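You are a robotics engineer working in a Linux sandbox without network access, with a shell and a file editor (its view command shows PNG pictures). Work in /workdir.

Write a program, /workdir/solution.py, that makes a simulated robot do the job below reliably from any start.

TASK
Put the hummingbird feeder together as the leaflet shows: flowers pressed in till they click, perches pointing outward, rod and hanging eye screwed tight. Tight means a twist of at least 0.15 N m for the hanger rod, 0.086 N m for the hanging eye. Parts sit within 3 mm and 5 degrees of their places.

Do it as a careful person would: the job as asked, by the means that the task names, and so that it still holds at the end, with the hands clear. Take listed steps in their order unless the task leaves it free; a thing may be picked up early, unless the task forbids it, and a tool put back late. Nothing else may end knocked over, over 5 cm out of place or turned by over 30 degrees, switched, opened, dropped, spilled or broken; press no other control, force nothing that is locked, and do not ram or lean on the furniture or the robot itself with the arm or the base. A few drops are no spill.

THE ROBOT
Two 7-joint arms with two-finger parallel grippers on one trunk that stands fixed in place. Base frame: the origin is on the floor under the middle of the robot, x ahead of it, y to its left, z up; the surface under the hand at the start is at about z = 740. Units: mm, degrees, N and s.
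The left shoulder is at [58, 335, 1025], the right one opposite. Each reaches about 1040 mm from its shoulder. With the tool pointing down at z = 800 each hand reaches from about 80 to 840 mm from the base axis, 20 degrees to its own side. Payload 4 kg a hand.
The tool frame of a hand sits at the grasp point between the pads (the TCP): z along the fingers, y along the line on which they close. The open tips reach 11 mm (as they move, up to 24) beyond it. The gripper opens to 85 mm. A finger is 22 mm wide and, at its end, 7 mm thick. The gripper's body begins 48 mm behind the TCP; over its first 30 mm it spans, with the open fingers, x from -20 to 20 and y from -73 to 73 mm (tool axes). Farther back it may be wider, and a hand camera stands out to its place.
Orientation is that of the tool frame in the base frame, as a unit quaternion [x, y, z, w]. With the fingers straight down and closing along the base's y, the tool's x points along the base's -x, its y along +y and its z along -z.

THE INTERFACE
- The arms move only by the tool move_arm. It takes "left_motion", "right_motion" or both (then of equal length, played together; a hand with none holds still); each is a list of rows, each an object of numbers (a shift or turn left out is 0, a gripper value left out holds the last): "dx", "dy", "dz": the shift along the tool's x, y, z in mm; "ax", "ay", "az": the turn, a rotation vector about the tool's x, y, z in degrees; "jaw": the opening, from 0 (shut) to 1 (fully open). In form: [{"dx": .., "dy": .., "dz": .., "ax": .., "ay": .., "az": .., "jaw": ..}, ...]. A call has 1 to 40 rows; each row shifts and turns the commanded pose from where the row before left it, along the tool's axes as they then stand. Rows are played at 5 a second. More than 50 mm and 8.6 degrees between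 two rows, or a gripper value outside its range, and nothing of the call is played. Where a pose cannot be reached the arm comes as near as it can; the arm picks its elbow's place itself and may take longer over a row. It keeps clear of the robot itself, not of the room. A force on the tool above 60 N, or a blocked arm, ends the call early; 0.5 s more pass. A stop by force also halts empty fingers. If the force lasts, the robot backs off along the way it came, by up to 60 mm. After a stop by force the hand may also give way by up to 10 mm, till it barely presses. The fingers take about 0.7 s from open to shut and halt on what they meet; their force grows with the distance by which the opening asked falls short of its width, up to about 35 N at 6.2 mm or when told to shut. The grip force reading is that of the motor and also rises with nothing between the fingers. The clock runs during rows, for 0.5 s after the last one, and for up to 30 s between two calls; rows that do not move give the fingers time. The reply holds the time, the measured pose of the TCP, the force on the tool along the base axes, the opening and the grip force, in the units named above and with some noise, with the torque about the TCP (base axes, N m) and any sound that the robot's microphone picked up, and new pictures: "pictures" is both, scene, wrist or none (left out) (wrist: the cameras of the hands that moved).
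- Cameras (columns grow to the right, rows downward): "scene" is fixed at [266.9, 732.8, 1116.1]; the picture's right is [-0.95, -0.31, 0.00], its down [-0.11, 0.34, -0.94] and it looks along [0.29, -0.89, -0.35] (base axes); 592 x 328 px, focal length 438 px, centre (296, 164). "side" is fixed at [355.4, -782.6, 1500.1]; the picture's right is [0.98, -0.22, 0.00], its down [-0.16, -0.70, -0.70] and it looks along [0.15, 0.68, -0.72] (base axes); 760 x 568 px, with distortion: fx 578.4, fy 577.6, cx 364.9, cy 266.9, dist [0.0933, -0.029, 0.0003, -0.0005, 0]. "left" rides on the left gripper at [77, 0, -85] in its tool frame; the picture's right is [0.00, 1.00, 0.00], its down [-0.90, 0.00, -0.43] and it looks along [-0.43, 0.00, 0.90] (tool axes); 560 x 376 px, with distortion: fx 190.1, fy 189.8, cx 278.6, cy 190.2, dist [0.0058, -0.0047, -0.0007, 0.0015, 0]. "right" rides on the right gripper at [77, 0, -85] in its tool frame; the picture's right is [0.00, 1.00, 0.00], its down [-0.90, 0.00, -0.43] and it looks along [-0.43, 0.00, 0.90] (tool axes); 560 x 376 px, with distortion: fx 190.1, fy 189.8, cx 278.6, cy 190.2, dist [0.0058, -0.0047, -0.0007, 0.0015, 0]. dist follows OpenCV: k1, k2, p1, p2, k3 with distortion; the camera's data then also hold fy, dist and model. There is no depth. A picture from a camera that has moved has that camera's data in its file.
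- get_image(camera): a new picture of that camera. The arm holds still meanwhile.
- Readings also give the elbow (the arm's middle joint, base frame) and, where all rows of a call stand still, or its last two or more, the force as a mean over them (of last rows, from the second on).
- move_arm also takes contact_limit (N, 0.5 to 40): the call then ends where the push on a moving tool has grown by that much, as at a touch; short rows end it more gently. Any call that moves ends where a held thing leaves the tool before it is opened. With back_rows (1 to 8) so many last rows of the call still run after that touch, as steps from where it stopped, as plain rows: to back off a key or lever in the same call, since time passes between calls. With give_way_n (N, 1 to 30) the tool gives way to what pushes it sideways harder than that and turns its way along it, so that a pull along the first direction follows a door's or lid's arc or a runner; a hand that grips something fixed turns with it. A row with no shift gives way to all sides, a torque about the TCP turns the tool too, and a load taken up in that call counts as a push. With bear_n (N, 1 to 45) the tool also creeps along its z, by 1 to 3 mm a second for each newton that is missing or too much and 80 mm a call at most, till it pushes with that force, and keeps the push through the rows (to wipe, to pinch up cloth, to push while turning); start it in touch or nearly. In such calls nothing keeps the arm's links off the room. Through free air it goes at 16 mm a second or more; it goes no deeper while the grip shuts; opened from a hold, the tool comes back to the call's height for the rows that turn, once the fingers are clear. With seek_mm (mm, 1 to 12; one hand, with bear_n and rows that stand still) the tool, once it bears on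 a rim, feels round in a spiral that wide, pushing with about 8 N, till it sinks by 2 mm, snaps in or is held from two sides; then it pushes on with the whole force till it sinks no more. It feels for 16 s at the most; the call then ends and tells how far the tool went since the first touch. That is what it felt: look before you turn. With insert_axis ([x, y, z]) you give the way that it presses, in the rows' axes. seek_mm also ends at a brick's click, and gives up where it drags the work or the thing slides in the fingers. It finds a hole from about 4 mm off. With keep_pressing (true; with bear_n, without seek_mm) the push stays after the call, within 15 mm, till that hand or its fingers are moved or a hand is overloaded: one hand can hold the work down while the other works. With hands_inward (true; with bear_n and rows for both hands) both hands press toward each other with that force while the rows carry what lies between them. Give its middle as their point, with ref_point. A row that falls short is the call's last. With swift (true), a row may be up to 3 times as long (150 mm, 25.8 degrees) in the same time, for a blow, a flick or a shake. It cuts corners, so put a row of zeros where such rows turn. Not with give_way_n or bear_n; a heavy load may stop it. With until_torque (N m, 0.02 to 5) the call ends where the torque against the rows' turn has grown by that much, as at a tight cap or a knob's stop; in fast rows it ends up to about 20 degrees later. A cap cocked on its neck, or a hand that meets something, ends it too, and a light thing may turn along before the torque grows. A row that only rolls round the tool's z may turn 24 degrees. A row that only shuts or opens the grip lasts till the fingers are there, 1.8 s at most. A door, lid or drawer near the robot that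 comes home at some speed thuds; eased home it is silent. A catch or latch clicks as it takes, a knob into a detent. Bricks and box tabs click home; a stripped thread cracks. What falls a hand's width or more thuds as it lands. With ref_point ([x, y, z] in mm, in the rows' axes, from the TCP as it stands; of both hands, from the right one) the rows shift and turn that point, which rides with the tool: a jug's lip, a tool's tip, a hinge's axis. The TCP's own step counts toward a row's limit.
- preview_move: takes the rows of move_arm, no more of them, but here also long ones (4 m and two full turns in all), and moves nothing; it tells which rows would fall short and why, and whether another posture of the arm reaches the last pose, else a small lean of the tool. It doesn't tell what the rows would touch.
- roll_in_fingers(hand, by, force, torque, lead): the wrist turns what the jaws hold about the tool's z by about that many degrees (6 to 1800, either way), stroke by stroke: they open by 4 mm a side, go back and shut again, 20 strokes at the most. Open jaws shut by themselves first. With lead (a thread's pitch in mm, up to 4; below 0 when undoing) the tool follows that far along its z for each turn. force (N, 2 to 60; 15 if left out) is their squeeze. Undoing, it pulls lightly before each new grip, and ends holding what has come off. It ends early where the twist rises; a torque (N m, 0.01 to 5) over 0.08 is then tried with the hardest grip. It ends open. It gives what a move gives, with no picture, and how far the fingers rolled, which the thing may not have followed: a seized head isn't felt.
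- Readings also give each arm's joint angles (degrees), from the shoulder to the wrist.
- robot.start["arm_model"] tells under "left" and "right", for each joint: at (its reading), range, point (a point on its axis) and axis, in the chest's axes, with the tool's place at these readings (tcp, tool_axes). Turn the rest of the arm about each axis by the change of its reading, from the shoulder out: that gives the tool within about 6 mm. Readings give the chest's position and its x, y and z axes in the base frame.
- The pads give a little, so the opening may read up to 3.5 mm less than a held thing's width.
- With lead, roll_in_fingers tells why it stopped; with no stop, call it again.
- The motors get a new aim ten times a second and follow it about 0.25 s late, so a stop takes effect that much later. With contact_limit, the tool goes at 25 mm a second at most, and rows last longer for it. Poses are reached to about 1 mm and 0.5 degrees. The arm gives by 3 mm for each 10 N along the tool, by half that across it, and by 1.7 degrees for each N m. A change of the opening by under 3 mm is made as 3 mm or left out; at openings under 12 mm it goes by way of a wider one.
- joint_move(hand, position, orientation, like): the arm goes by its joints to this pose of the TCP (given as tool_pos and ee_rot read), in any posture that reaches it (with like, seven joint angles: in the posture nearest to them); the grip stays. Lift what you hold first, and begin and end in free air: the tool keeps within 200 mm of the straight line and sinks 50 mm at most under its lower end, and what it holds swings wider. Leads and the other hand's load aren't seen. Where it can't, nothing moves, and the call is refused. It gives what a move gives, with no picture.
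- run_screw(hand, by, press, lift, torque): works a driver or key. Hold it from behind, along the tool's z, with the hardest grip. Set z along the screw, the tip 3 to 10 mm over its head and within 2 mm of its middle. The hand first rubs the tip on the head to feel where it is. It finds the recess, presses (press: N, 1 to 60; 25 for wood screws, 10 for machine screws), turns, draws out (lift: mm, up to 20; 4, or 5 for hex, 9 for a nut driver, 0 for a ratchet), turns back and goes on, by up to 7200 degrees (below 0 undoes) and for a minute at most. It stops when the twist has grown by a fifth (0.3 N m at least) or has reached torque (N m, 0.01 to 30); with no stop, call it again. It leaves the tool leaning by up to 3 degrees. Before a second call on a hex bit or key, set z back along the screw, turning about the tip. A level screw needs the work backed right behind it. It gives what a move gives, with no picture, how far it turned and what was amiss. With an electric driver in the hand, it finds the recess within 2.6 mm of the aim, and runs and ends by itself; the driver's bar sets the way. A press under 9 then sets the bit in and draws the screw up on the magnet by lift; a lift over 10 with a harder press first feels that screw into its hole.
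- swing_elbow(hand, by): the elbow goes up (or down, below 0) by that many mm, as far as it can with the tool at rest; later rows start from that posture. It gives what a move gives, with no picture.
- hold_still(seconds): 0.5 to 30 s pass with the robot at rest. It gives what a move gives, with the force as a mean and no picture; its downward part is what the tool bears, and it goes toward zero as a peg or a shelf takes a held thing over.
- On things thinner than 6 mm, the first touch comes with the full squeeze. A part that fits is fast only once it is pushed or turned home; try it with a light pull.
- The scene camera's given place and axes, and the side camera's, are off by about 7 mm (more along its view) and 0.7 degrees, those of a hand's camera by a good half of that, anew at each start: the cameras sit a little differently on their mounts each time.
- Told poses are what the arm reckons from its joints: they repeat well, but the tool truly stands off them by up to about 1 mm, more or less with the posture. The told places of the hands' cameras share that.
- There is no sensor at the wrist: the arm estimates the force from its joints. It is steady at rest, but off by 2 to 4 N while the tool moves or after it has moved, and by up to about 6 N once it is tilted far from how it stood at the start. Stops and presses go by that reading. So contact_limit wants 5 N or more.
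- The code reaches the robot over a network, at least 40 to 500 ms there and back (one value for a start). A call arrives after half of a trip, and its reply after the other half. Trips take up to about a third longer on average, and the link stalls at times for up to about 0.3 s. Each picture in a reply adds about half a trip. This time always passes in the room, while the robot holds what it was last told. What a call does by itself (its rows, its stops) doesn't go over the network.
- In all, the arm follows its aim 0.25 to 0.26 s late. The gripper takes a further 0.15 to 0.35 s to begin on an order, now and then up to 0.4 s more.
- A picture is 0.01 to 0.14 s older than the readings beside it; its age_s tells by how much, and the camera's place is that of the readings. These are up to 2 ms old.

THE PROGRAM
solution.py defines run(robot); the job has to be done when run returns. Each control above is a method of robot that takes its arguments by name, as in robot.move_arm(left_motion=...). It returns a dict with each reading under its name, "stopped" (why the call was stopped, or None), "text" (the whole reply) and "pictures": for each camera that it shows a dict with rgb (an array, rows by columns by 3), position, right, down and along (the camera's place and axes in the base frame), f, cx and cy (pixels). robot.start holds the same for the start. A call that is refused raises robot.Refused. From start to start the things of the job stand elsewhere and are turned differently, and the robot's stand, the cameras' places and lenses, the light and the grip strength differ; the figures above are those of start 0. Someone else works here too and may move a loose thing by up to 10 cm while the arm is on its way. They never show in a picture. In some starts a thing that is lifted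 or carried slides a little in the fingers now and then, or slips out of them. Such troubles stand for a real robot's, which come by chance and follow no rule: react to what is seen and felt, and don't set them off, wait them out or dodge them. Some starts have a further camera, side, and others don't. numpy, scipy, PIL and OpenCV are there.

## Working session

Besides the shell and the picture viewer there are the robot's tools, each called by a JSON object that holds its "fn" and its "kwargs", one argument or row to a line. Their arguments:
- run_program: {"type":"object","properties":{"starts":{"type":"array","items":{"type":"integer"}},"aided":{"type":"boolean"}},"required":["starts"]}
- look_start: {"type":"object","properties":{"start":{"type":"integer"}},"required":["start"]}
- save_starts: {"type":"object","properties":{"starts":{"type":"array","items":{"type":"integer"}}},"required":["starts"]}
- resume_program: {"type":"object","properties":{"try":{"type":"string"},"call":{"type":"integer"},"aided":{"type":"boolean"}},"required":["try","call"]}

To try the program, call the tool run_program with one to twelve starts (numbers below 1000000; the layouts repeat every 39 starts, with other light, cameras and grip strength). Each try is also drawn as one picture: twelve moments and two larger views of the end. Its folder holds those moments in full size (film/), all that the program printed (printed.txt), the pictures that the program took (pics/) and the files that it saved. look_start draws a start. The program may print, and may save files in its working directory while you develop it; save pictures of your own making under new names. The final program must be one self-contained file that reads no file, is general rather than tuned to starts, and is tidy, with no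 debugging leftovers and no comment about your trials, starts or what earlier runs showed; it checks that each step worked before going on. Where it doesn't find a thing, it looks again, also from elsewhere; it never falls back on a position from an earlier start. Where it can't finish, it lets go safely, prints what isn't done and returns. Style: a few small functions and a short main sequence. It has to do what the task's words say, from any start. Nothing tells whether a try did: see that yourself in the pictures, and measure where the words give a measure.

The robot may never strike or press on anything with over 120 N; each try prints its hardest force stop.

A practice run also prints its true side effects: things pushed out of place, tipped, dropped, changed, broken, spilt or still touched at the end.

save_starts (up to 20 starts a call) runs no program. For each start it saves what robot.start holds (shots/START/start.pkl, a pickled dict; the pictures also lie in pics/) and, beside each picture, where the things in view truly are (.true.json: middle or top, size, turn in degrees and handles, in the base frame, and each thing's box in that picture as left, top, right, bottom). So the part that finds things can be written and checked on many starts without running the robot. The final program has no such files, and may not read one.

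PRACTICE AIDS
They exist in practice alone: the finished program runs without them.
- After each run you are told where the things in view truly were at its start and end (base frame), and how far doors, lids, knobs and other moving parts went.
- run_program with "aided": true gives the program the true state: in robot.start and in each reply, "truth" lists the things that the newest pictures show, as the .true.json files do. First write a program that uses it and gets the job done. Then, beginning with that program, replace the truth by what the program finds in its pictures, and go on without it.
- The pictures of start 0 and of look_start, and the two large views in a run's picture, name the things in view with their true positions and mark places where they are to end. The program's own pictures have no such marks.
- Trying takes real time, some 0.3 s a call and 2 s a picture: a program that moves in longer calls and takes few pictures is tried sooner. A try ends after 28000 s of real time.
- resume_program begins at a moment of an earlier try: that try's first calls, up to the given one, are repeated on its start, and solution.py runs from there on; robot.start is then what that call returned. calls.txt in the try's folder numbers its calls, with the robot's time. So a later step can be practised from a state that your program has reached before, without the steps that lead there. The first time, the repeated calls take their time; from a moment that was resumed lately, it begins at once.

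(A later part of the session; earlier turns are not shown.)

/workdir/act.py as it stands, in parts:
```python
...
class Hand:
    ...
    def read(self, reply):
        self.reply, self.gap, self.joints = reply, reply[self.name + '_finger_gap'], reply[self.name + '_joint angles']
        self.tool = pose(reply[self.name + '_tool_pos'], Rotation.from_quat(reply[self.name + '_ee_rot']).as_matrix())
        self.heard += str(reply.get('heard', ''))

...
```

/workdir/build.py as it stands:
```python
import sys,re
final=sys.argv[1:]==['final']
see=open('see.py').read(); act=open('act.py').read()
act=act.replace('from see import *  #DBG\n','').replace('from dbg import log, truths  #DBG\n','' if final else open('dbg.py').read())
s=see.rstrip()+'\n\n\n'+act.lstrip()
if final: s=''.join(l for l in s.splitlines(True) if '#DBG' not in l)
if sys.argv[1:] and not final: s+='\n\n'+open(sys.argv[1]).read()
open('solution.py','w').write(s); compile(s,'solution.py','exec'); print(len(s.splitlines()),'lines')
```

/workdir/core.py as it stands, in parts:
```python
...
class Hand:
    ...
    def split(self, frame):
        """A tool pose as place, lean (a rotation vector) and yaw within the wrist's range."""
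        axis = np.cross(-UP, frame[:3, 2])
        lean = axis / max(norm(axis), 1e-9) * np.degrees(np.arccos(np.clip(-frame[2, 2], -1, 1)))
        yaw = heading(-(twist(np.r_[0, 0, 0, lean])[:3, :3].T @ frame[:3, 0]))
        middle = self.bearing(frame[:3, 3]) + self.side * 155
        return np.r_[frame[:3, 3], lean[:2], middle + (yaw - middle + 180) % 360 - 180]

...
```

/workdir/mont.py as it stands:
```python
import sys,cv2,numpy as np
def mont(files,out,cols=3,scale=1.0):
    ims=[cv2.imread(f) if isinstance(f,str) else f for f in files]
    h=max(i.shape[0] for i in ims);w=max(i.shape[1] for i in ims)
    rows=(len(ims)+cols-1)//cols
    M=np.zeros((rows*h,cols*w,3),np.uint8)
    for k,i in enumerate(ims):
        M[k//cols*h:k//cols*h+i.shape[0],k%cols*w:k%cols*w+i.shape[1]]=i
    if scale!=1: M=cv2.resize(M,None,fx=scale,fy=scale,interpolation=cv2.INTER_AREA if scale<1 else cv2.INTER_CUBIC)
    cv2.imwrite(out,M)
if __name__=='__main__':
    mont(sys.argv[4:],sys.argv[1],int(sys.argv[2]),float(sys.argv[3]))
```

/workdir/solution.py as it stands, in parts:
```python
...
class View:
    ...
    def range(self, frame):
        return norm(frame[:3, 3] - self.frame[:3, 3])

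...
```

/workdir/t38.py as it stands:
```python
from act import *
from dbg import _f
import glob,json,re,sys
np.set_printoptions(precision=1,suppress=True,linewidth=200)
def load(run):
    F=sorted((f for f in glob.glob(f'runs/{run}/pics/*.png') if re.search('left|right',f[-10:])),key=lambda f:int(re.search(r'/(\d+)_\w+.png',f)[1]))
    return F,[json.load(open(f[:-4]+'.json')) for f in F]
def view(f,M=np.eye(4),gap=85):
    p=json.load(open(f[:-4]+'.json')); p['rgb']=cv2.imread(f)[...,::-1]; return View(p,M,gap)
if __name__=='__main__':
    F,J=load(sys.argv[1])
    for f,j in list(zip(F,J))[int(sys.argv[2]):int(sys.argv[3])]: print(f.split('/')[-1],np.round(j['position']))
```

{"fn": "resume_program", "kwargs": {
  "try": "043_start6",
  "call": 355,
  "aided": true
}}

```text
start 6: the program ran to its end; ended at 1076 s after 33 calls; force stops 0; side effects: none; picture: runs/048_start6/film.png
truly, at the start (base frame, mm): nectar bowl middle [587.0, 29.0, 778.0], turned -96.0 degrees; feeder cover middle [376.0, 114.0, 754.0], turned 144.0 degrees; green perch middle [650.0, 193.0, 748.0], turned 103.0 degrees; green perch middle [573.0, -150.0, 748.0], turned 142.0 degrees; green perch middle [395.0, -88.0, 748.0], turned -114.0 degrees; green perch middle [538.0, -469.0, 748.0], turned -160.0 degrees; sealing washer middle [380.0, 288.0, 744.0], turned -162.0 degrees; ant moat middle [464.0, 334.0, 755.0], turned -46.0 degrees; feeder flower middle [747.0, 23.0, 750.0], turned -130.0 degrees; feeder flower middle [476.0, -264.0, 758.0], turned -168.0 degrees; feeder flower middle [663.0, -121.0, 750.0], turned 78.0 degrees; feeder flower middle [384.0, -390.0, 750.0], turned 37.0 degrees; hanger rod middle [669.0, 309.0, 804.0], turned -112.0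 degrees; hanging eye middle [746.0, -261.0, 752.0], turned 54.0 degrees; feeder leaflet middle [907.0, -27.0, 873.0], turned -85.0 degrees
truly, at the end (base frame, mm): nectar bowl middle [355.0, 185.0, 778.0], turned -46.0 degrees; feeder cover middle [355.0, 185.0, 783.0], turned 100.0 degrees; green perch middle [414.0, 269.0, 788.0], turned 56.0 degrees; green perch middle [270.0, 243.0, 788.0], turned 146.0 degrees; green perch middle [295.0, 101.0, 788.0], turned -127.0 degrees; green perch middle [439.0, 126.0, 788.0], turned -33.0 degrees; sealing washer middle [355.0, 185.0, 802.0], turned -78.0 degrees; ant moat middle [464.0, 334.0, 755.0], turned -46.0 degrees; feeder flower middle [328.0, 146.0, 792.0], turned -130.0 degrees; feeder flower middle [382.0, 223.0, 792.0], turned 163.0 degrees; feeder flower middle [316.0, 212.0, 792.0], turned 90.0 degrees; feeder flower middle [393.0, 158.0, 792.0], turned 59.0 degrees; hanger rod middle [669.0, 309.0, 804.0], turned -112.0 degrees; hanging eye middle [746.0, -261.0, 752.0], turned 54.0 degrees
Trying again: a perch was not seen on its peg.
```

```bash
cd /workdir && python build.py final && awk 'length>120' solution.py | wc -l; grep -nE "DBG|open\(|truth|imwrite|import " solution.py; python - <<'E'
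import ast,collections
t=ast.parse(open('solution.py').read())
use=collections.Counter([n.id for n in ast.walk(t) if isinstance(n,ast.Name) and isinstance(n.ctx,ast.Load)]+[n.attr for n in ast.walk(t) if isinstance(n,ast.Attribute) and isinstance(n.ctx,ast.Load)])
defs={n.name for n in ast.walk(t) if isinstance(n,(ast.FunctionDef,ast.ClassDef))}|{n.id for n in ast.walk(t) if isinstance(n,ast.Name) and isinstance(n.ctx,ast.Store)}|{n.attr for n in ast.walk(t) if isinstance(n,ast.Attribute) and isinstance(n.ctx,ast.Store)}|{(a.asname or a.name) for n in ast.walk(t) if isinstance(n,(ast.Import,ast.ImportFrom)) for a in n.names}
print('unused',sorted(d for d in defs if not use[d]))
for f in ast.walk(t):
    if isinstance(f,ast.FunctionDef):
        ld={n.id for n in ast.walk(f) if isinstance(n,ast.Name) and isinstance(n.ctx,ast.Load)}
        st={n.id for n in ast.walk(f) if isinstance(n,ast.Name) and isinstance(n.ctx,ast.Store)}-ld-{'_'}
        if st: print(f.name,st)
E
cp solution.py v/final_v10.py; cp act.py v/act_v10.py; cp see.py v/see_v10.py
```

```text
1553 lines
0
7:from collections import namedtuple
8:from contextlib import suppress
9:from copy import copy
10:from functools import cached_property, lru_cache
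11:from itertools import product
13:import cv2
14:import numpy as np
15:from scipy.optimize import least_squares
16:from scipy.spatial import KDTree
17:from scipy.spatial.transform import Rotation
unused ['_', '__init__', 'run']
```

{"fn": "run_program", "kwargs": {
  "starts": [224,225,226,227,228,229,230,231,232,233,234,235],
  "aided": false
}}

```text
start 224: the program ran to its end; ended at 1008 s after 396 calls; force stops 0; side effects: none; picture: runs/049_start224/film.png
truly, at the start (base frame, mm): nectar bowl middle [735.0, -122.0, 778.0], turned 133.0 degrees; feeder cover middle [758.0, 117.0, 754.0], turned 31.0 degrees; green perch middle [455.0, -166.0, 748.0], turned 174.0 degrees; green perch middle [750.0, -355.0, 748.0], turned 101.0 degrees; green perch middle [538.0, -563.0, 748.0], turned 4.0 degrees; green perch middle [704.0, -576.0, 748.0], turned 105.0 degrees; sealing washer middle [507.0, 280.0, 744.0], turned -50.0 degrees; ant moat middle [427.0, 244.0, 755.0], turned -41.0 degrees; feeder flower middle [426.0, -322.0, 750.0], turned -134.0 degrees; feeder flower middle [680.0, -469.0, 750.0], turned 4.0 degrees; feeder flower middle [427.0, -440.0, 750.0], turned 63.0 degrees; feeder flower middle [737.0, -266.0, 750.0], turned -48.0 degrees; hanger rod middle [698.0, 268.0, 804.0], turned -78.0 degrees; hanging eye middle [787.0, -447.0, 752.0], turned 27.0 degrees
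truly, at the end (base frame, mm): nectar bowl middle [572.0, -14.0, 778.0], turned 41.0 degrees; feeder cover middle [572.0, -14.0, 783.0], turned -110.0 degrees; green perch middle [666.0, 29.0, 788.0], turned 24.0 degrees; green perch middle [528.0, 79.0, 788.0], turned 118.0 degrees; green perch middle [479.0, -58.0, 788.0], turned -153.0 degrees; green perch middle [616.0, -107.0, 788.0], turned -62.0 degrees; sealing washer middle [572.0, -14.0, 802.0], turned -174.0 degrees; ant moat middle [572.0, -14.0, 911.0], turned -121.0 degrees; feeder flower middle [592.0, -57.0, 792.0], turned 134.0 degrees; feeder flower middle [552.0, 29.0, 792.0], turned -103.0 degrees; feeder flower middle [615.0, 6.0, 792.0], turned 1.0 degrees; feeder flower middle [529.0, -34.0, 792.0], turned -136.0 degrees; hanger rod middle [572.0, -14.0, 870.0], turned -82.0 degrees; hanging eye middle [572.0, -13.0, 947.0], turned -11.0 degrees
Trying again: the fingers missed the bowl.
Trying again: a part slipped out of the fingers.
Trying again: a part slipped out of the fingers.
The feeder is put together.

start 225: the program ran to its end; ended at 856 s after 368 calls; force stops 0; side effects: none; picture: runs/049_start225/film.png
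truly, at the start (base frame, mm): nectar bowl middle [624.0, 93.0, 778.0], turned -176.0 degrees; feeder cover middle [370.0, 118.0, 754.0], turned 96.0 degrees; green perch middle [643.0, -434.0, 748.0], turned -3.0 degrees; green perch middle [690.0, -196.0, 748.0], turned -79.0 degrees; green perch middle [683.0, -104.0, 748.0], turned -167.0 degrees; green perch middle [573.0, -217.0, 748.0], turned -49.0 degrees; sealing washer middle [508.0, 173.0, 744.0], turned -77.0 degrees; ant moat middle [689.0, 445.0, 755.0], turned -47.0 degrees; feeder flower middle [514.0, -390.0, 758.0], turned 156.0 degrees; feeder flower middle [659.0, -276.0, 750.0], turned -20.0 degrees; feeder flower middle [392.0, -399.0, 750.0], turned -78.0 degrees; feeder flower middle [386.0, -277.0, 750.0], turned -109.0 degrees; hanger rod middle [534.0, 306.0, 804.0], turned -61.0 degrees; hanging eye middle [612.0, -75.0, 752.0], turned 128.0 degrees; feeder leaflet middle [887.0, 101.0, 873.0], turned -84.0 degrees
truly, at the end (base frame, mm): nectar bowl middle [416.0, -30.0, 778.0], turned 60.0 degrees; feeder cover middle [416.0, -30.0, 783.0], turned -28.0 degrees; green perch middle [446.0, -129.0, 788.0], turned -73.0 degrees; green perch middle [318.0, -61.0, 788.0], turned -160.0 degrees; green perch middle [385.0, 68.0, 788.0], turned 110.0 degrees; green perch middle [515.0, 1.0, 788.0], turned 19.0 degrees; sealing washer middle [416.0, -30.0, 802.0], turned 171.0 degrees; ant moat middle [416.0, -31.0, 911.0], turned -148.0 degrees; feeder flower middle [403.0, 15.0, 792.0], turned 102.0 degrees; feeder flower middle [372.0, -44.0, 792.0], turned -99.0 degrees; feeder flower middle [430.0, -75.0, 792.0], turned -80.0 degrees; feeder flower middle [461.0, -16.0, 792.0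], turned -173.0 degrees; hanger rod middle [416.0, -30.0, 870.0], turned -53.0 degrees; hanging eye middle [416.0, -31.0, 947.0], turned 63.0 degrees
The feeder is put together.

start 226: the program ran to its end; ended at 1014 s after 388 calls; force stops 0; side effects: none; picture: runs/049_start226/film.png
truly, at the start (base frame, mm): nectar bowl middle [611.0, -70.0, 778.0], turned 88.0 degrees; feeder cover middle [446.0, 124.0, 754.0], turned -13.0 degrees; green perch middle [880.0, -358.0, 748.0], turned -151.0 degrees; green perch middle [632.0, -288.0, 748.0], turned -143.0 degrees; green perch middle [726.0, -217.0, 748.0], turned 43.0 degrees; green perch middle [442.0, -476.0, 748.0], turned -64.0 degrees; sealing washer middle [495.0, 257.0, 744.0], turned 56.0 degrees; ant moat middle [741.0, 117.0, 755.0], turned -172.0 degrees; feeder flower middle [648.0, -525.0, 750.0], turned -99.0 degrees; feeder flower middle [463.0, -213.0, 750.0], turned -29.0 degrees; feeder flower middle [496.0, -37.0, 750.0], turned -97.0 degrees; feeder flower middle [641.0, -405.0, 750.0], turned -176.0 degrees; hanger rod middle [632.0, 160.0, 804.0], turned -77.0 degrees; hanging eye middle [549.0, -183.0, 752.0], turned 161.0 degrees
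truly, at the end (base frame, mm): nectar bowl middle [391.0, -118.0, 778.0], turned 30.0 degrees; feeder cover middle [391.0, -118.0, 783.0], turned -92.0 degrees; green perch middle [320.0, -44.0, 788.0], turned 135.0 degrees; green perch middle [317.0, -190.0, 788.0], turned -135.0 degrees; green perch middle [466.0, -47.0, 788.0], turned 44.0 degrees; green perch middle [463.0, -193.0, 788.0], turned -45.0 degrees; sealing washer middle [391.0, -118.0, 802.0], turned -41.0 degrees; ant moat middle [391.0, -119.0, 911.0], turned 121.0 degrees; feeder flower middle [359.0, -84.0, 792.0], turned -65.0 degrees; feeder flower middle [357.0, -151.0, 792.0], turned -117.0 degrees; feeder flower middle [424.0, -152.0, 792.0], turned -154.0 degrees; feeder flower middle [425.0, -86.0, 792.0], turned 159.0 degrees; hanger rod middle [391.0, -118.0, 870.0], turned -31.0 degrees; hanging eye middle [391.0, -119.0, 947.0], turned 149.0 degrees
Trying again: the fingers met something beside the cover.
The feeder is put together.

start 227: the program ran to its end; ended at 953 s after 400 calls; force stops 0; side effects: none; picture: runs/049_start227/film.png
truly, at the start (base frame, mm): nectar bowl middle [630.0, -88.0, 778.0], turned -44.0 degrees; feeder cover middle [566.0, 114.0, 754.0], turned 7.0 degrees; green perch middle [330.0, -161.0, 748.0], turned 158.0 degrees; green perch middle [559.0, -569.0, 748.0], turned 171.0 degrees; green perch middle [646.0, -262.0, 748.0], turned -32.0 degrees; green perch middle [819.0, -226.0, 748.0], turned -40.0 degrees; sealing washer middle [506.0, 262.0, 744.0], turned 8.0 degrees; ant moat middle [427.0, 234.0, 755.0], turned 100.0 degrees; feeder flower middle [375.0, -416.0, 750.0], turned 83.0 degrees; feeder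 flower middle [777.0, -134.0, 750.0], turned 30.0 degrees; feeder flower middle [757.0, -326.0, 750.0], turned -23.0 degrees; feeder flower middle [471.0, -95.0, 750.0], turned 30.0 degrees; hanger rod middle [768.0, 273.0, 804.0], turned -108.0 degrees; hanging eye middle [409.0, -361.0, 752.0], turned -157.0 degrees
truly, at the end (base frame, mm): nectar bowl middle [411.0, 56.0, 778.0], turned -75.0 degrees; feeder cover middle [411.0, 56.0, 783.0], turned -44.0 degrees; green perch middle [408.0, 159.0, 788.0], turned 92.0 degrees; green perch middle [308.0, 53.0, 788.0], turned -177.0 degrees; green perch middle [414.0, -47.0, 788.0], turned -87.0 degrees; green perch middle [514.0, 59.0, 788.0], turned 3.0 degrees; sealing washer middle [411.0, 56.0, 802.0], turned -64.0 degrees; ant moat middle [411.0, 56.0, 911.0], turned 33.0 degrees; feeder flower middle [412.0, 9.0, 792.0], turned 79.0 degrees; feeder flower middle [458.0, 57.0, 792.0], turned 5.0 degrees; feeder flower middle [364.0, 55.0, 792.0], turned -72.0 degrees; feeder flower middle [410.0, 103.0, 792.0], turned 0.0 degrees; hanger rod middle [411.0, 56.0, 870.0], turned -95.0 degrees; hanging eye middle [412.0, 57.0, 947.0], turned -109.0 degrees
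Trying again: a part slipped out of the fingers.
The feeder is put together.

start 228: the program ran to its end; ended at 1063 s after 443 calls; force stops 0; side effects: none; picture: runs/049_start228/film.png
truly, at the start (base frame, mm): nectar bowl middle [600.0, -136.0, 778.0], turned -97.0 degrees; feeder cover middle [629.0, 151.0, 754.0], turned 48.0 degrees; green perch middle [390.0, -26.0, 748.0], turned 169.0 degrees; green perch middle [593.0, -372.0, 748.0], turned -51.0 degrees; green perch middle [766.0, -360.0, 748.0], turned -156.0 degrees; green perch middle [745.0, -484.0, 748.0], turned 109.0 degrees; sealing washer middle [450.0, 388.0, 744.0], turned -51.0 degrees; ant moat middle [357.0, 288.0, 755.0], turned 151.0 degrees; feeder flower middle [451.0, -160.0, 750.0], turned 134.0 degrees; feeder flower middle [347.0, -174.0, 750.0], turned 91.0 degrees; feeder flower middle [454.0, -485.0, 750.0], turned -39.0 degrees; feeder flower middle [671.0, -460.0, 750.0], turned -73.0 degrees; hanger rod middle [618.0, 311.0, 804.0], turned -123.0 degrees; hanging eye middle [730.0, -21.0, 752.0], turned -148.0 degrees; feeder leaflet middle [890.0, -33.0, 873.0], turned -85.0 degrees
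truly, at the end (base frame, mm): nectar bowl middle [394.0, 70.0, 778.0], turned 158.0 degrees; feeder cover middle [394.0, 71.0, 783.0], turned -90.0 degrees; green perch middle [466.0, 144.0, 788.0], turned 44.0 degrees; green perch middle [322.0, -3.0, 788.0], turned -132.0 degrees; green perch middle [321.0, 143.0, 788.0], turned 135.0 degrees; green perch middle [467.0, -2.0, 788.0], turned -46.0 degrees; sealing washer middle [394.0, 70.0, 802.0], turned -179.0 degrees; ant moat middle [395.0, 70.0, 911.0], turned -43.0 degrees; feeder flower middle [427.0, 38.0, 792.0], turned 55.0 degrees; feeder flower middle [361.0, 37.0, 792.0], turned -23.0 degrees; feeder flower middle [360.0, 104.0, 792.0], turned -112.0 degrees; feeder flower middle [427.0, 104.0, 792.0], turned -120.0 degrees; hanger rod middle [394.0, 70.0, 870.0], turned -144.0 degrees; hanging eye middle [395.0, 70.0, 947.0], turned 165.0 degrees
Trying again: a part slipped out of the fingers.
Trying again: a part slipped out of the fingers.
Trying again: a part slipped out of the fingers.
Trying again: found no way to take the eye.
Trying again: a perch does not point outward.
The feeder is put together.

start 229: the program ran to its end; ended at 936 s after 378 calls; force stops 0; side effects: none; picture: runs/049_start229/film.png
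truly, at the start (base frame, mm): nectar bowl middle [707.0, 13.0, 778.0], turned -19.0 degrees; feeder cover middle [610.0, 230.0, 754.0], turned -168.0 degrees; green perch middle [639.0, -245.0, 748.0], turned -38.0 degrees; green perch middle [415.0, -188.0, 748.0], turned 155.0 degrees; green perch middle [742.0, -198.0, 748.0], turned -22.0 degrees; green perch middle [773.0, -381.0, 748.0], turned -38.0 degrees; sealing washer middle [459.0, 28.0, 744.0], turned 136.0 degrees; ant moat middle [774.0, 162.0, 755.0], turned -100.0 degrees; feeder flower middle [841.0, -263.0, 750.0], turned 152.0 degrees; feeder flower middle [501.0, -24.0, 750.0], turned 109.0 degrees; feeder flower middle [403.0, -250.0, 750.0], turned 89.0 degrees; feeder flower middle [596.0, -416.0, 750.0], turned -146.0 degrees; hanger rod middle [776.0, 232.0, 804.0], turned -100.0 degrees; hanging eye middle [578.0, 13.0, 752.0], turned 15.0 degrees
truly, at the end (base frame, mm): nectar bowl middle [415.0, 157.0, 778.0], turned 145.0 degrees; feeder cover middle [415.0, 157.0, 783.0], turned 115.0 degrees; green perch middle [318.0, 191.0, 788.0], turned 162.0 degrees; green perch middle [449.0, 254.0, 788.0], turned 73.0 degrees; green perch middle [381.0, 60.0, 788.0], turned -108.0 degrees; green perch middle [512.0, 123.0, 788.0], turned -18.0 degrees; sealing washer middle [415.0, 157.0, 802.0], turned 34.0 degrees; ant moat middle [415.0, 157.0, 911.0], turned -159.0 degrees; feeder flower middle [399.0, 113.0, 792.0], turned 29.0 degrees; feeder flower middle [371.0, 173.0, 792.0], turned -2.0 degrees; feeder flower middle [431.0, 201.0, 792.0], turned 54.0 degrees; feeder flower middle [459.0, 141.0, 792.0], turned 158.0 degrees; hanger rod middle [415.0, 157.0, 870.0], turned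 -163.0 degrees; hanging eye middle [415.0, 158.0, 947.0], turned -103.0 degrees
Trying again: a part slipped out of the fingers.
The feeder is put together.

start 230: the program ran to its end; ended at 849 s after 366 calls; force stops 0; side effects: none; picture: runs/049_start230/film.png
truly, at the start (base frame, mm): nectar bowl middle [544.0, -48.0, 778.0], turned -85.0 degrees; feeder cover middle [571.0, 246.0, 754.0], turned 62.0 degrees; green perch middle [565.0, 74.0, 748.0], turned -96.0 degrees; green perch middle [416.0, 8.0, 748.0], turned -138.0 degrees; green perch middle [603.0, -442.0, 748.0], turned -35.0 degrees; green perch middle [724.0, -353.0, 748.0], turned 107.0 degrees; sealing washer middle [564.0, 452.0, 744.0], turned -73.0 degrees; ant moat middle [774.0, 305.0, 755.0], turned -26.0 degrees; feeder flower middle [414.0, -89.0, 750.0], turned 31.0 degrees; feeder flower middle [376.0, -186.0, 750.0], turned -179.0 degrees; feeder flower middle [607.0, -335.0, 750.0], turned 20.0 degrees; feeder flower middle [472.0, -424.0, 750.0], turned 136.0 degrees; hanger rod middle [548.0, 399.0, 804.0], turned -58.0 degrees; hanging eye middle [399.0, -290.0, 752.0], turned 1.0 degrees; feeder leaflet middle [837.0, -25.0, 873.0], turned -101.0 degrees
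truly, at the end (base frame, mm): nectar bowl middle [411.0, 174.0, 778.0], turned -177.0 degrees; feeder cover middle [410.0, 174.0, 783.0], turned -76.0 degrees; green perch middle [357.0, 86.0, 788.0], turned -120.0 degrees; green perch middle [322.0, 227.0, 788.0], turned 151.0 degrees; green perch middle [499.0, 122.0, 788.0], turned -28.0 degrees; green perch middle [463.0, 263.0, 788.0], turned 63.0 degrees; sealing washer middle [411.0, 174.0, 802.0], turned 126.0 degrees; ant moat middle [411.0, 174.0, 911.0], turned -97.0 degrees; feeder flower middle [386.0, 134.0, 792.0], turned -71.0 degrees; feeder flower middle [451.0, 150.0, 792.0], turned 92.0 degrees; feeder flower middle [370.0, 199.0, 792.0], turned -81.0 degrees; feeder flower middle [435.0, 214.0, 792.0], turned 118.0 degrees; hanger rod middle [411.0, 174.0, 870.0], turned -141.0 degrees; hanging eye middle [410.0, 173.0, 947.0], turned 78.0 degrees
The feeder is put together.

start 231: the program ran to its end; ended at 1059 s after 406 calls; force stops 0; side effects: none; picture: runs/049_start231/film.png
truly, at the start (base frame, mm): nectar bowl middle [562.0, -232.0, 778.0], turned -106.0 degrees; feeder cover middle [659.0, 92.0, 754.0], turned 4.0 degrees; green perch middle [663.0, -479.0, 748.0], turned -158.0 degrees; green perch middle [505.0, -88.0, 748.0], turned 140.0 degrees; green perch middle [632.0, -368.0, 748.0], turned 89.0 degrees; green perch middle [739.0, -232.0, 748.0], turned 96.0 degrees; sealing washer middle [708.0, 223.0, 744.0], turned 16.0 degrees; ant moat middle [599.0, -62.0, 755.0], turned 61.0 degrees; feeder flower middle [678.0, -38.0, 750.0], turned 43.0 degrees; feeder flower middle [441.0, -322.0, 750.0], turned -139.0 degrees; feeder flower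 middle [834.0, -528.0, 750.0], turned 143.0 degrees; feeder flower middle [757.0, -316.0, 750.0], turned 64.0 degrees; hanger rod middle [815.0, 118.0, 804.0], turned -92.0 degrees; hanging eye middle [817.0, -443.0, 752.0], turned 46.0 degrees
truly, at the end (base frame, mm): nectar bowl middle [492.0, 79.0, 778.0], turned -164.0 degrees; feeder cover middle [492.0, 80.0, 783.0], turned -101.0 degrees; green perch middle [407.0, 22.0, 788.0], turned -144.0 degrees; green perch middle [577.0, 137.0, 788.0], turned 35.0 degrees; green perch middle [434.0, 165.0, 788.0], turned 126.0 degrees; green perch middle [550.0, -6.0, 788.0], turned -53.0 degrees; sealing washer middle [492.0, 79.0, 802.0], turned -95.0 degrees; ant moat middle [492.0, 79.0, 911.0], turned 116.0 degrees; feeder flower middle [531.0, 106.0, 792.0], turned -34.0 degrees; feeder flower middle [453.0, 54.0, 792.0], turned 177.0 degrees; feeder flower middle [518.0, 40.0, 792.0], turned 102.0 degrees; feeder flower middle [466.0, 119.0, 792.0], turned 56.0 degrees; hanger rod middle [492.0, 79.0, 870.0], turned -53.0 degrees; hanging eye middle [492.0, 80.0, 947.0], turned -69.0 degrees
Trying again: the moat did not go in.
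The feeder is put together.

start 232: the program ran to its end; ended at 897 s after 359 calls; force stops 0; side effects: none; picture: runs/049_start232/film.png
truly, at the start (base frame, mm): nectar bowl middle [474.0, 62.0, 778.0], turned 130.0 degrees; feeder cover middle [749.0, -183.0, 754.0], turned -91.0 degrees; green perch middle [522.0, -184.0, 748.0], turned 64.0 degrees; green perch middle [483.0, -357.0, 748.0], turned -149.0 degrees; green perch middle [713.0, -355.0, 748.0], turned 150.0 degrees; green perch middle [885.0, -532.0, 748.0], turned -49.0 degrees; sealing washer middle [521.0, 206.0, 744.0], turned -81.0 degrees; ant moat middle [752.0, 283.0, 755.0], turned 175.0 degrees; feeder flower middle [610.0, -270.0, 750.0], turned -74.0 degrees; feeder flower middle [682.0, -426.0, 750.0], turned -19.0 degrees; feeder flower middle [492.0, -422.0, 750.0], turned 51.0 degrees; feeder flower middle [778.0, -446.0, 750.0], turned 62.0 degrees; hanger rod middle [842.0, 104.0, 804.0], turned -61.0 degrees; hanging eye middle [805.0, -22.0, 752.0], turned -53.0 degrees
truly, at the end (base frame, mm): nectar bowl middle [495.0, 65.0, 778.0], turned 46.0 degrees; feeder cover middle [494.0, 65.0, 783.0], turned -138.0 degrees; green perch middle [597.0, 60.0, 788.0], turned -1.0 degrees; green perch middle [391.0, 71.0, 788.0], turned 179.0 degrees; green perch middle [500.0, 168.0, 788.0], turned 89.0 degrees; green perch middle [489.0, -38.0, 788.0], turned -90.0 degrees; sealing washer middle [495.0, 65.0, 802.0], turned 168.0 degrees; ant moat middle [495.0, 65.0, 911.0], turned 98.0 degrees; feeder flower middle [447.0, 68.0, 792.0], turned -131.0 degrees; feeder flower middle [497.0, 112.0, 792.0], turned -18.0 degrees; feeder flower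 middle [541.0, 62.0, 792.0], turned 11.0 degrees; feeder flower middle [492.0, 18.0, 792.0], turned -24.0 degrees; hanger rod middle [495.0, 65.0, 870.0], turned -34.0 degrees; hanging eye middle [495.0, 66.0, 947.0], turned -115.0 degrees
The feeder is put together.

start 233: the program ran to its end; ended at 1207 s after 502 calls; force stops 0; side effects: none; picture: runs/049_start233/film.png
truly, at the start (base frame, mm): nectar bowl middle [670.0, 17.0, 778.0], turned -171.0 degrees; feeder cover middle [477.0, 107.0, 754.0], turned 93.0 degrees; green perch middle [597.0, -118.0, 748.0], turned -23.0 degrees; green perch middle [465.0, -128.0, 748.0], turned 49.0 degrees; green perch middle [382.0, -193.0, 748.0], turned -89.0 degrees; green perch middle [618.0, -442.0, 748.0], turned 23.0 degrees; sealing washer middle [458.0, 243.0, 744.0], turned -2.0 degrees; ant moat middle [634.0, 234.0, 755.0], turned -168.0 degrees; feeder flower middle [360.0, -121.0, 750.0], turned -85.0 degrees; feeder flower middle [478.0, -256.0, 748.0], turned -178.0 degrees; feeder flower middle [400.0, -457.0, 750.0], turned -158.0 degrees; feeder flower middle [533.0, -166.0, 750.0], turned 31.0 degrees; hanger rod middle [728.0, 272.0, 804.0], turned -130.0 degrees; hanging eye middle [536.0, -470.0, 752.0], turned 32.0 degrees
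truly, at the end (base frame, mm): nectar bowl middle [399.0, -178.0, 778.0], turned 56.0 degrees; feeder cover middle [400.0, -178.0, 783.0], turned -40.0 degrees; green perch middle [390.0, -75.0, 788.0], turned 96.0 degrees; green perch middle [410.0, -280.0, 788.0], turned -82.0 degrees; green perch middle [297.0, -188.0, 788.0], turned -172.0 degrees; green perch middle [502.0, -169.0, 788.0], turned 5.0 degrees; sealing washer middle [399.0, -178.0, 802.0], turned 168.0 degrees; ant moat middle [400.0, -179.0, 911.0], turned 117.0 degrees; feeder flower middle [447.0, -173.0, 792.0], turned -171.0 degrees; feeder flower middle [404.0, -224.0, 792.0], turned -159.0 degrees; feeder flower middle [353.0, -182.0, 792.0], turned 130.0 degrees; feeder flower middle [396.0, -131.0, 792.0], turned -89.0 degrees; hanger rod middle [399.0, -178.0, 870.0], turned 176.0 degrees; hanging eye middle [400.0, -178.0, 947.0], turned 145.0 degrees
Trying again: found no way to take the perch.
Trying again: the washer did not go in.
Trying again: a part slipped out of the fingers.
Trying again: the fingers missed the eye.
Trying again: a part slipped out of the fingers.
Trying again: a part slipped out of the fingers.
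Trying again: a part slipped out of the fingers.
The feeder is put together.

start 234: the program ran to its end; ended at 981 s after 416 calls; force stops 0; side effects: none; picture: runs/049_start234/film.png
truly, at the start (base frame, mm): nectar bowl middle [642.0, 62.0, 778.0], turned 172.0 degrees; feeder cover middle [409.0, 178.0, 754.0], turned -106.0 degrees; green perch middle [637.0, -427.0, 748.0], turned -7.0 degrees; green perch middle [435.0, -112.0, 748.0], turned -52.0 degrees; green perch middle [310.0, -341.0, 748.0], turned -28.0 degrees; green perch middle [606.0, -284.0, 748.0], turned -50.0 degrees; sealing washer middle [501.0, -100.0, 744.0], turned -38.0 degrees; ant moat middle [574.0, 224.0, 755.0], turned 118.0 degrees; feeder flower middle [371.0, -199.0, 750.0], turned 118.0 degrees; feeder flower middle [434.0, -305.0, 750.0], turned -77.0 degrees; feeder flower middle [514.0, -490.0, 750.0], turned -163.0 degrees; feeder flower middle [717.0, -416.0, 750.0], turned 155.0 degrees; hanger rod middle [700.0, 270.0, 804.0], turned -89.0 degrees; hanging eye middle [599.0, -92.0, 752.0], turned -156.0 degrees; feeder leaflet middle [899.0, -121.0, 873.0], turned -87.0 degrees
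truly, at the end (base frame, mm): nectar bowl middle [552.0, 47.0, 778.0], turned 52.0 degrees; feeder cover middle [552.0, 47.0, 783.0], turned -152.0 degrees; green perch middle [651.0, 17.0, 788.0], turned -17.0 degrees; green perch middle [454.0, 77.0, 788.0], turned 162.0 degrees; green perch middle [522.0, -52.0, 788.0], turned -107.0 degrees; green perch middle [583.0, 145.0, 788.0], turned 73.0 degrees; sealing washer middle [553.0, 47.0, 802.0], turned -137.0 degrees; ant moat middle [553.0, 47.0, 911.0], turned 100.0 degrees; feeder flower middle [566.0, 92.0, 792.0], turned 22.0 degrees; feeder flower middle [539.0, 2.0, 792.0], turned 150.0 degrees; feeder flower middle [597.0, 33.0, 792.0], turned 133.0 degrees; feeder flower middle [508.0, 61.0, 792.0], turned 74.0 degrees; hanger rod middle [552.0, 47.0, 870.0], turned -41.0 degrees; hanging eye middle [553.0, 47.0, 947.0], turned 172.0 degrees
Trying again: the fingers missed the cover.
The feeder is put together.

start 235: the program ran to its end; ended at 893 s after 398 calls; force stops 0; side effects: none; picture: runs/049_start235/film.png
truly, at the start (base frame, mm): nectar bowl middle [389.0, -171.0, 778.0], turned -128.0 degrees; feeder cover middle [515.0, 379.0, 754.0], turned 138.0 degrees; green perch middle [553.0, 105.0, 748.0], turned 169.0 degrees; green perch middle [552.0, -87.0, 748.0], turned -61.0 degrees; green perch middle [386.0, -326.0, 748.0], turned 107.0 degrees; green perch middle [705.0, -245.0, 748.0], turned 133.0 degrees; sealing washer middle [462.0, 149.0, 744.0], turned 165.0 degrees; ant moat middle [634.0, -54.0, 755.0], turned -109.0 degrees; feeder flower middle [583.0, -365.0, 750.0], turned -133.0 degrees; feeder flower middle [453.0, -551.0,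 750.0], turned 35.0 degrees; feeder flower middle [643.0, -431.0, 750.0], turned -70.0 degrees; feeder flower middle [748.0, -503.0, 750.0], turned -121.0 degrees; hanger rod middle [606.0, 203.0, 804.0], turned -72.0 degrees; hanging eye middle [746.0, -79.0, 752.0], turned 123.0 degrees
truly, at the end (base frame, mm): nectar bowl middle [410.0, -12.0, 778.0], turned 122.0 degrees; feeder cover middle [411.0, -12.0, 783.0], turned -45.0 degrees; green perch middle [514.0, -11.0, 788.0], turned 0.0 degrees; green perch middle [307.0, -13.0, 788.0], turned -177.0 degrees; green perch middle [410.0, 92.0, 788.0], turned 90.0 degrees; green perch middle [411.0, -115.0, 788.0], turned -87.0 degrees; sealing washer middle [410.0, -12.0, 802.0], turned 37.0 degrees; ant moat middle [410.0, -12.0, 911.0], turned -104.0 degrees; feeder flower middle [364.0, -12.0, 792.0], turned 154.0 degrees; feeder flower middle [458.0, -12.0, 792.0], turned -10.0 degrees; feeder flower middle [410.0, 35.0, 792.0], turned -90.0 degrees; feeder flower middle [411.0, -59.0, 792.0], turned 166.0 degrees; hanger rod middle [410.0, -12.0, 870.0], turned -67.0 degrees; hanging eye middle [410.0, -12.0, 947.0], turned 66.0 degrees
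The feeder is put together.
```

```bash
cd /workdir && cmp solution.py v/final_v10.py && cmp solution.py runs/049_start224/solution.py && python - <<'E'
import cv2,glob,numpy as np
ims=[]
for n in range(224,236):
    im=cv2.imread(sorted(glob.glob(f'runs/049_start{n}/film/*.png'))[-1]); cv2.putText(im,str(n),(8,24),0,0.8,(255,255,255),2); ims.append(cv2.resize(im,(592,328)))
cv2.imwrite('v/ends.png',np.vstack([np.hstack(ims[i:i+3]) for i in range(0,12,3)]))
from t38 import *
for n in (231,233):
    F,J=load(f'049_start{n}')
    print(n,' '.join(f"{f.split('/')[-1][:5]}{np.int32(j['position']).tolist()}" for f,j in list(zip(F,J))[-75:]).replace(', ',','))
E
cat t34.py | head -30
```

```text
231 176_r[737,-215,934] 180_r[616,167,933] 184_r[618,167,903] 187_r[574,143,975] 189_l[635,169,905] 190_l[716,183,895] 195_l[464,6,945] 199_l[746,54,1025] 200_l[772,174,1006] 208_l[474,253,1025] 209_l[557,261,1015] 214_l[487,155,1035] 217_l[487,156,1034] 225_l[487,156,997] 235_l[487,156,981] 244_l[489,155,982] 254_l[490,155,982] 264_l[492,153,980] 274_l[493,153,979] 283_l[494,152,979] 293_l[498,150,979] 303_l[497,150,977] 312_l[500,148,978] 322_l[555,32,991] 324_l[682,-33,940] 325_l[622,-86,932] 329_l[553,22,1067] 336_l[493,45,1024] 337_l[520,75,1024] 338_l[559,-139,941] 339_l[622,-88,930] 343_l[560,109,1068] 349_r[682,-487,932] 350_r[713,-320,932] 351_r[755,-384,906] 358_r[636,-130,931] 359_r[412,-220,931] 360_r[430,-94,921] 368_r[655,-268,936] 369_r[685,-192,929] 374_r[420,99,1079] 381_r[460,144,1055] 382_r[520,147,1055] 383_r[564,107,1055] 384_r[567,48,1054] 385_r[526,4,1054] 389_r[465,147,1056] 393_r[526,147,1054] 394_r[567,103,1053] 395_r[565,43,1053] 399_r[422,108,1056] 404_r[466,149,1054] 405_r[526,147,1054] 406_r[566,104,1053] 407_r[565,44,1053] 408_r[521,3,1053] 412_r[465,149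,1056] 416_r[525,148,1054] 417_r[567,104,1054] 418_r[565,44,1054] 422_r[422,110,1055] 427_r[465,151,1054] 428_r[525,149,1054] 429_r[566,106,1054] 430_r[564,45,1054] 431_r[520,4,1053] 435_r[465,150,1055] 439_r[524,150,1054] 440_r[566,106,1054] 441_r[564,46,1054] 445_r[421,111,1056] 449_r[464,152,1055] 454_r[548,133,1083] 456_r[545,24,1093] 457_r[438,136,1053]
233 374_l[546,-69,1068] 376_l[483,-63,1024] 377_l[500,-26,1024] 379_l[476,100,941] 380_l[538,44,930] 384_l[467,-146,1067] 393_r[474,-578,933] 394_r[649,-414,932] 395_r[604,-576,870] 401_r[574,-480,1025] 402_r[539,-504,1024] 403_r[651,-496,929] 404_r[411,-507,929] 405_r[579,-436,913] 414_l[402,200,929] 415_l[594,57,929] 416_l[520,251,897] 423_l[534,214,940] 424_l[590,275,928] 430_l[500,170,1024] 431_l[540,170,1023] 433_l[449,207,939] 434_l[530,188,929] 438_l[520,124,899] 440_l[504,186,1024] 441_l[545,183,1024] 442_l[449,215,940] 443_l[526,184,929] 447_l[533,0,897] 449_l[475,24,1024] 450_l[502,54,1023] 451_l[430,-30,931] 452_l[635,95,931] 453_l[553,-64,860] 461_l[514,134,940] 462_l[569,194,928] 467_l[445,-115,1079] 471_l[473,-164,1054] 472_l[457,-222,1054] 473_l[404,-251,1054] 474_l[347,-234,1054] 475_l[319,-182,1054] 480_l[471,-160,1055] 484_l[461,-217,1053] 485_l[412,-250,1053] 486_l[353,-239,1053] 490_l[440,-111,1055] 494_l[472,-160,1053] 495_l[461,-218,1053] 496_l[412,-251,1053] 497_l[354,-239,1053] 498_l[322,-189,1053] 502_l[472,-161,1054] 506_l[461,-219,1053] 507_l[412,-252,1053] 508_l[355,-240,1053] 513_l[441,-113,1055] 517_l[473,-161,1053] 518_l[461,-219,1054] 519_l[413,-251,1054] 520_l[355,-239,1053] 521_l[323,-191,1053] 525_l[474,-161,1055] 529_l[463,-220,1053] 530_l[413,-253,1053] 531_l[355,-241,1053] 535_l[442,-114,1056] 539_l[474,-163,1054] 540_l[463,-221,1053] 545_l[441,-241,1082] 547_l[464,-137,1092] 548_l[336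,-222,1052] 549_l[515,-168,1035] 554_l[464,-136,1093] 555_l[336,-222,1052]
import sys,re,glob,numpy as np
tz=lambda l: float(re.search(r'Tz=(\S+)',l).group(1))
R=[];E=[];free=[]
for f in sorted(glob.glob('runs/0[23]*/log.txt')):
    L=open(f).read().splitlines()
    try:
        i=max(k for k,l in enumerate(L) if "'bear_n': 30" in l)
        j=max(k for k,l in enumerate(L) if re.match(r'\S+ \w eye ',l))
    except ValueError: continue
    if ' play 15 ' not in L[i+1] or ' play 8 ' not in L[j-1]: continue
    e=[tz(l) for l in L[j-70:j] if ' play 8 ' in l]
    b=[tz(L[k+1]) for k,l in enumerate(L[:i]) if "'bear_n': 14" in l]
    R.append((tz(L[i]),tz(L[i+1]),tz(L[i+2]),tz(L[i+3]),np.mean(b[:4]),b[-1])); E.append((np.mean(e[:-2]),e[-1]))
R=np.array(R);E=np.array(E)
np.set_printoptions(precision=3,suppress=True)
print(len(R),'rod: pressed-before, after, unpressed, open, free strokes, last 14N stroke',R.mean(0),R.std(0))
print('eye free, tight',E.mean(0),E.std(0),(E[:,1]-E[:,0]).mean(),(E[:,1]-E[:,0]).std())
```

View /workdir/v/ends.png

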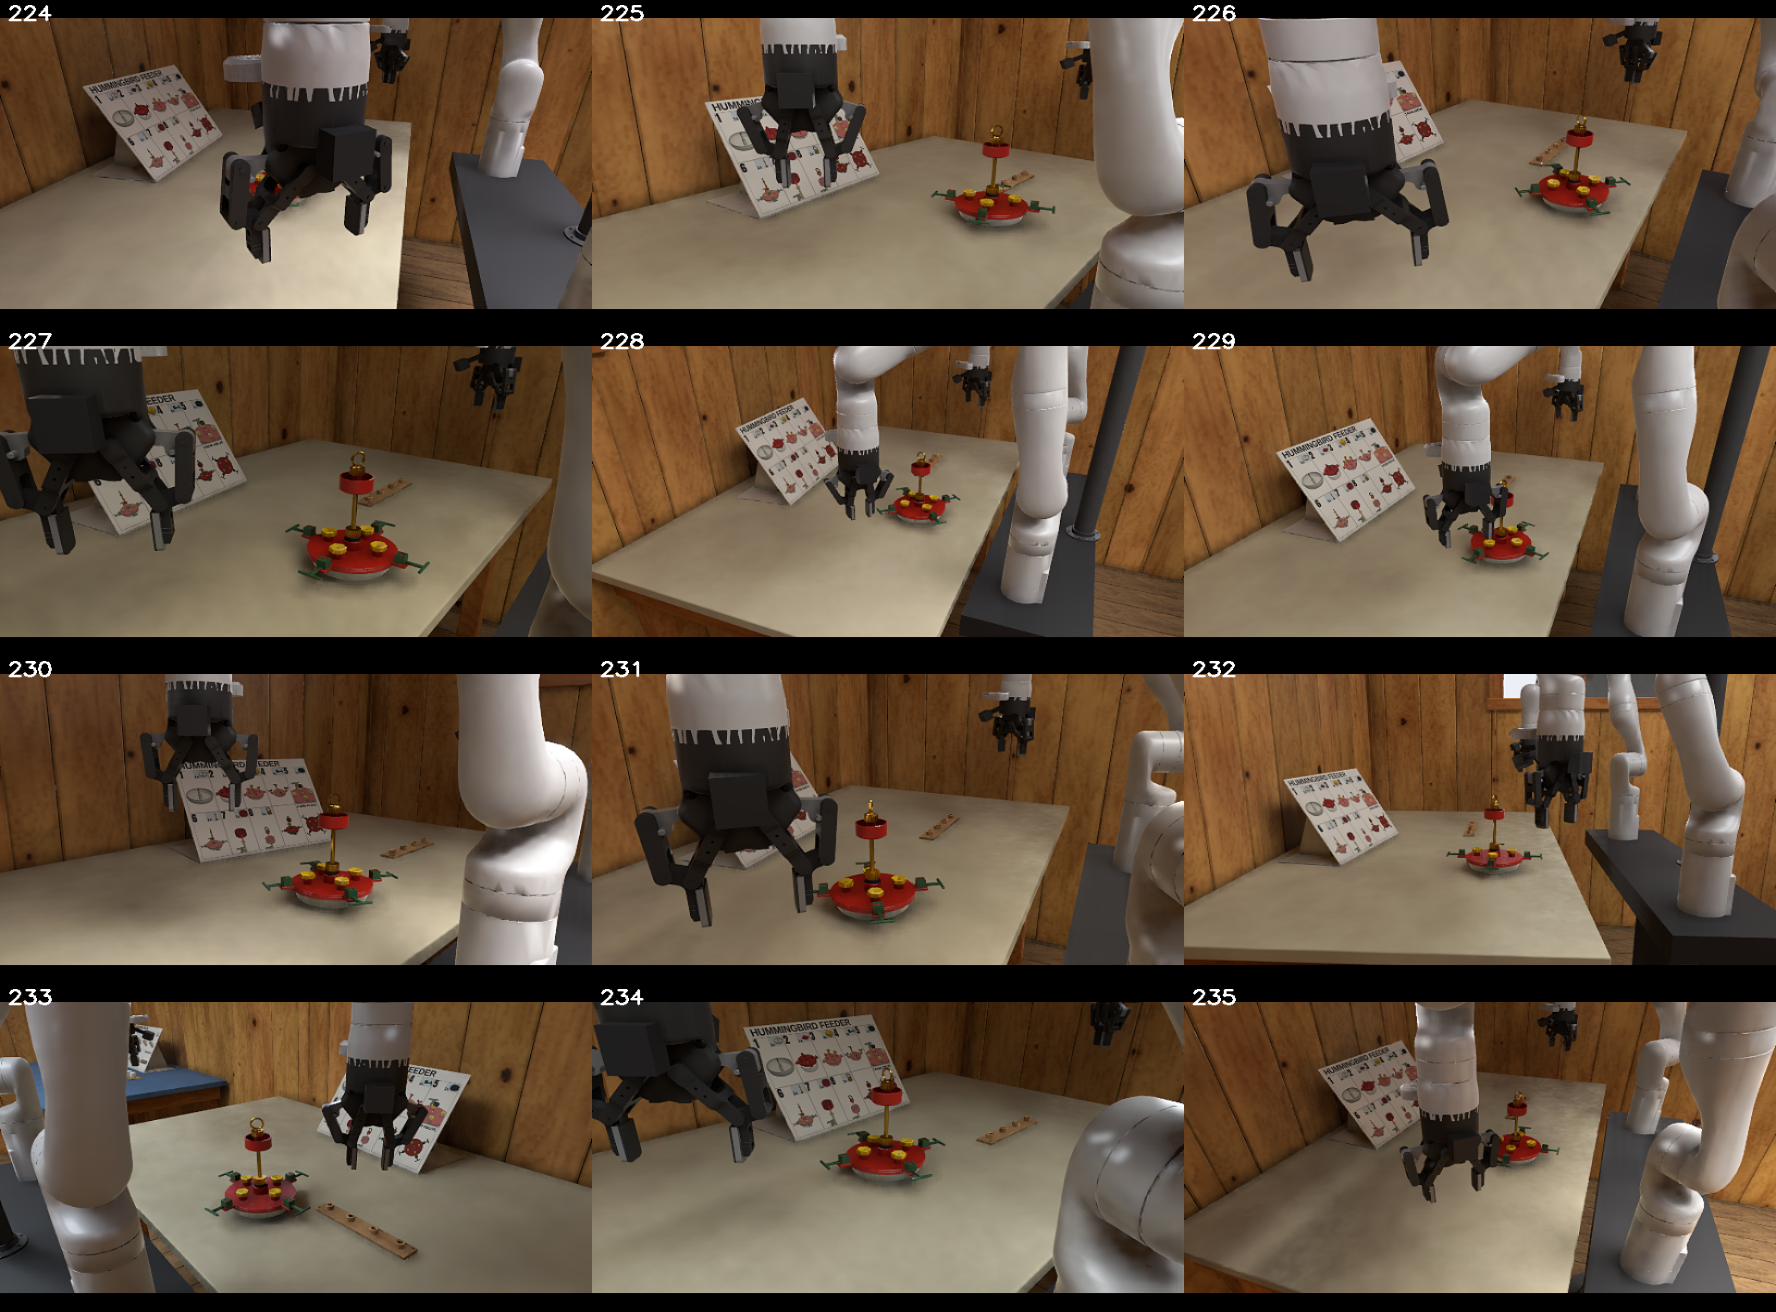

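```bash
cd /workdir && python t34.py; python - <<'E'
from t38 import *
from mont import mont
F,J=load('049_start233')
print(' '.join(f"{f.split('/')[-1][:5]}{np.int32(j['position']).tolist()}" for f,j in list(zip(F,J))[-105:-72]).replace(', ',','))
fs=[f'runs/049_start231/pics/{k}_left.png' for k in (329,336,343)]+[f for f in F if 225<int(f.split('/')[-1][:3])<255][:6]
print(fs); mont(fs,'v/m2.png',3,1)
E
```

```text
45 rod: pressed-before, after, unpressed, open, free strokes, last 14N stroke [ 0.027  0.35   0.106 -0.023  0.004  0.174] [0.12  0.127 0.133 0.114 0.091 0.1  ]
eye free, tight [0.019 0.222] [0.102 0.129] 0.20260185185185192 0.08228641758015463
192_r[528,-53,1025] 194_r[523,-172,945] 195_r[526,-87,928] 199_r[384,-155,918] 202_r[385,-155,888] 206_r[361,-177,968] 208_l[384,194,905] 209_l[466,203,894] 213_l[330,-220,944] 245_l[358,-167,1023] 246_l[390,-192,1023] 247_l[444,153,904] 248_l[491,220,894] 253_l[378,-239,943] 257_l[700,186,1025] 258_l[756,244,1015] 262_l[417,-96,1036] 271_l[422,-98,997] 281_l[424,-98,982] 290_l[424,-99,982] 300_l[425,-101,981] 310_l[426,-102,980] 319_l[427,-104,980] 329_l[428,-104,979] 338_l[430,-106,978] 348_l[432,-107,979] 358_l[434,-107,977] 367_l[434,-238,991] 369_l[650,146,940] 370_l[666,224,931] 374_l[546,-69,1068] 376_l[483,-63,1024] 377_l[500,-26,1024]
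['runs/049_start231/pics/329_left.png', 'runs/049_start231/pics/336_left.png', 'runs/049_start231/pics/343_left.png', 'runs/049_start233/pics/245_left.png', 'runs/049_start233/pics/246_left.png', 'runs/049_start233/pics/247_left.png', 'runs/049_start233/pics/248_left.png', 'runs/049_start233/pics/253_left.png']
```

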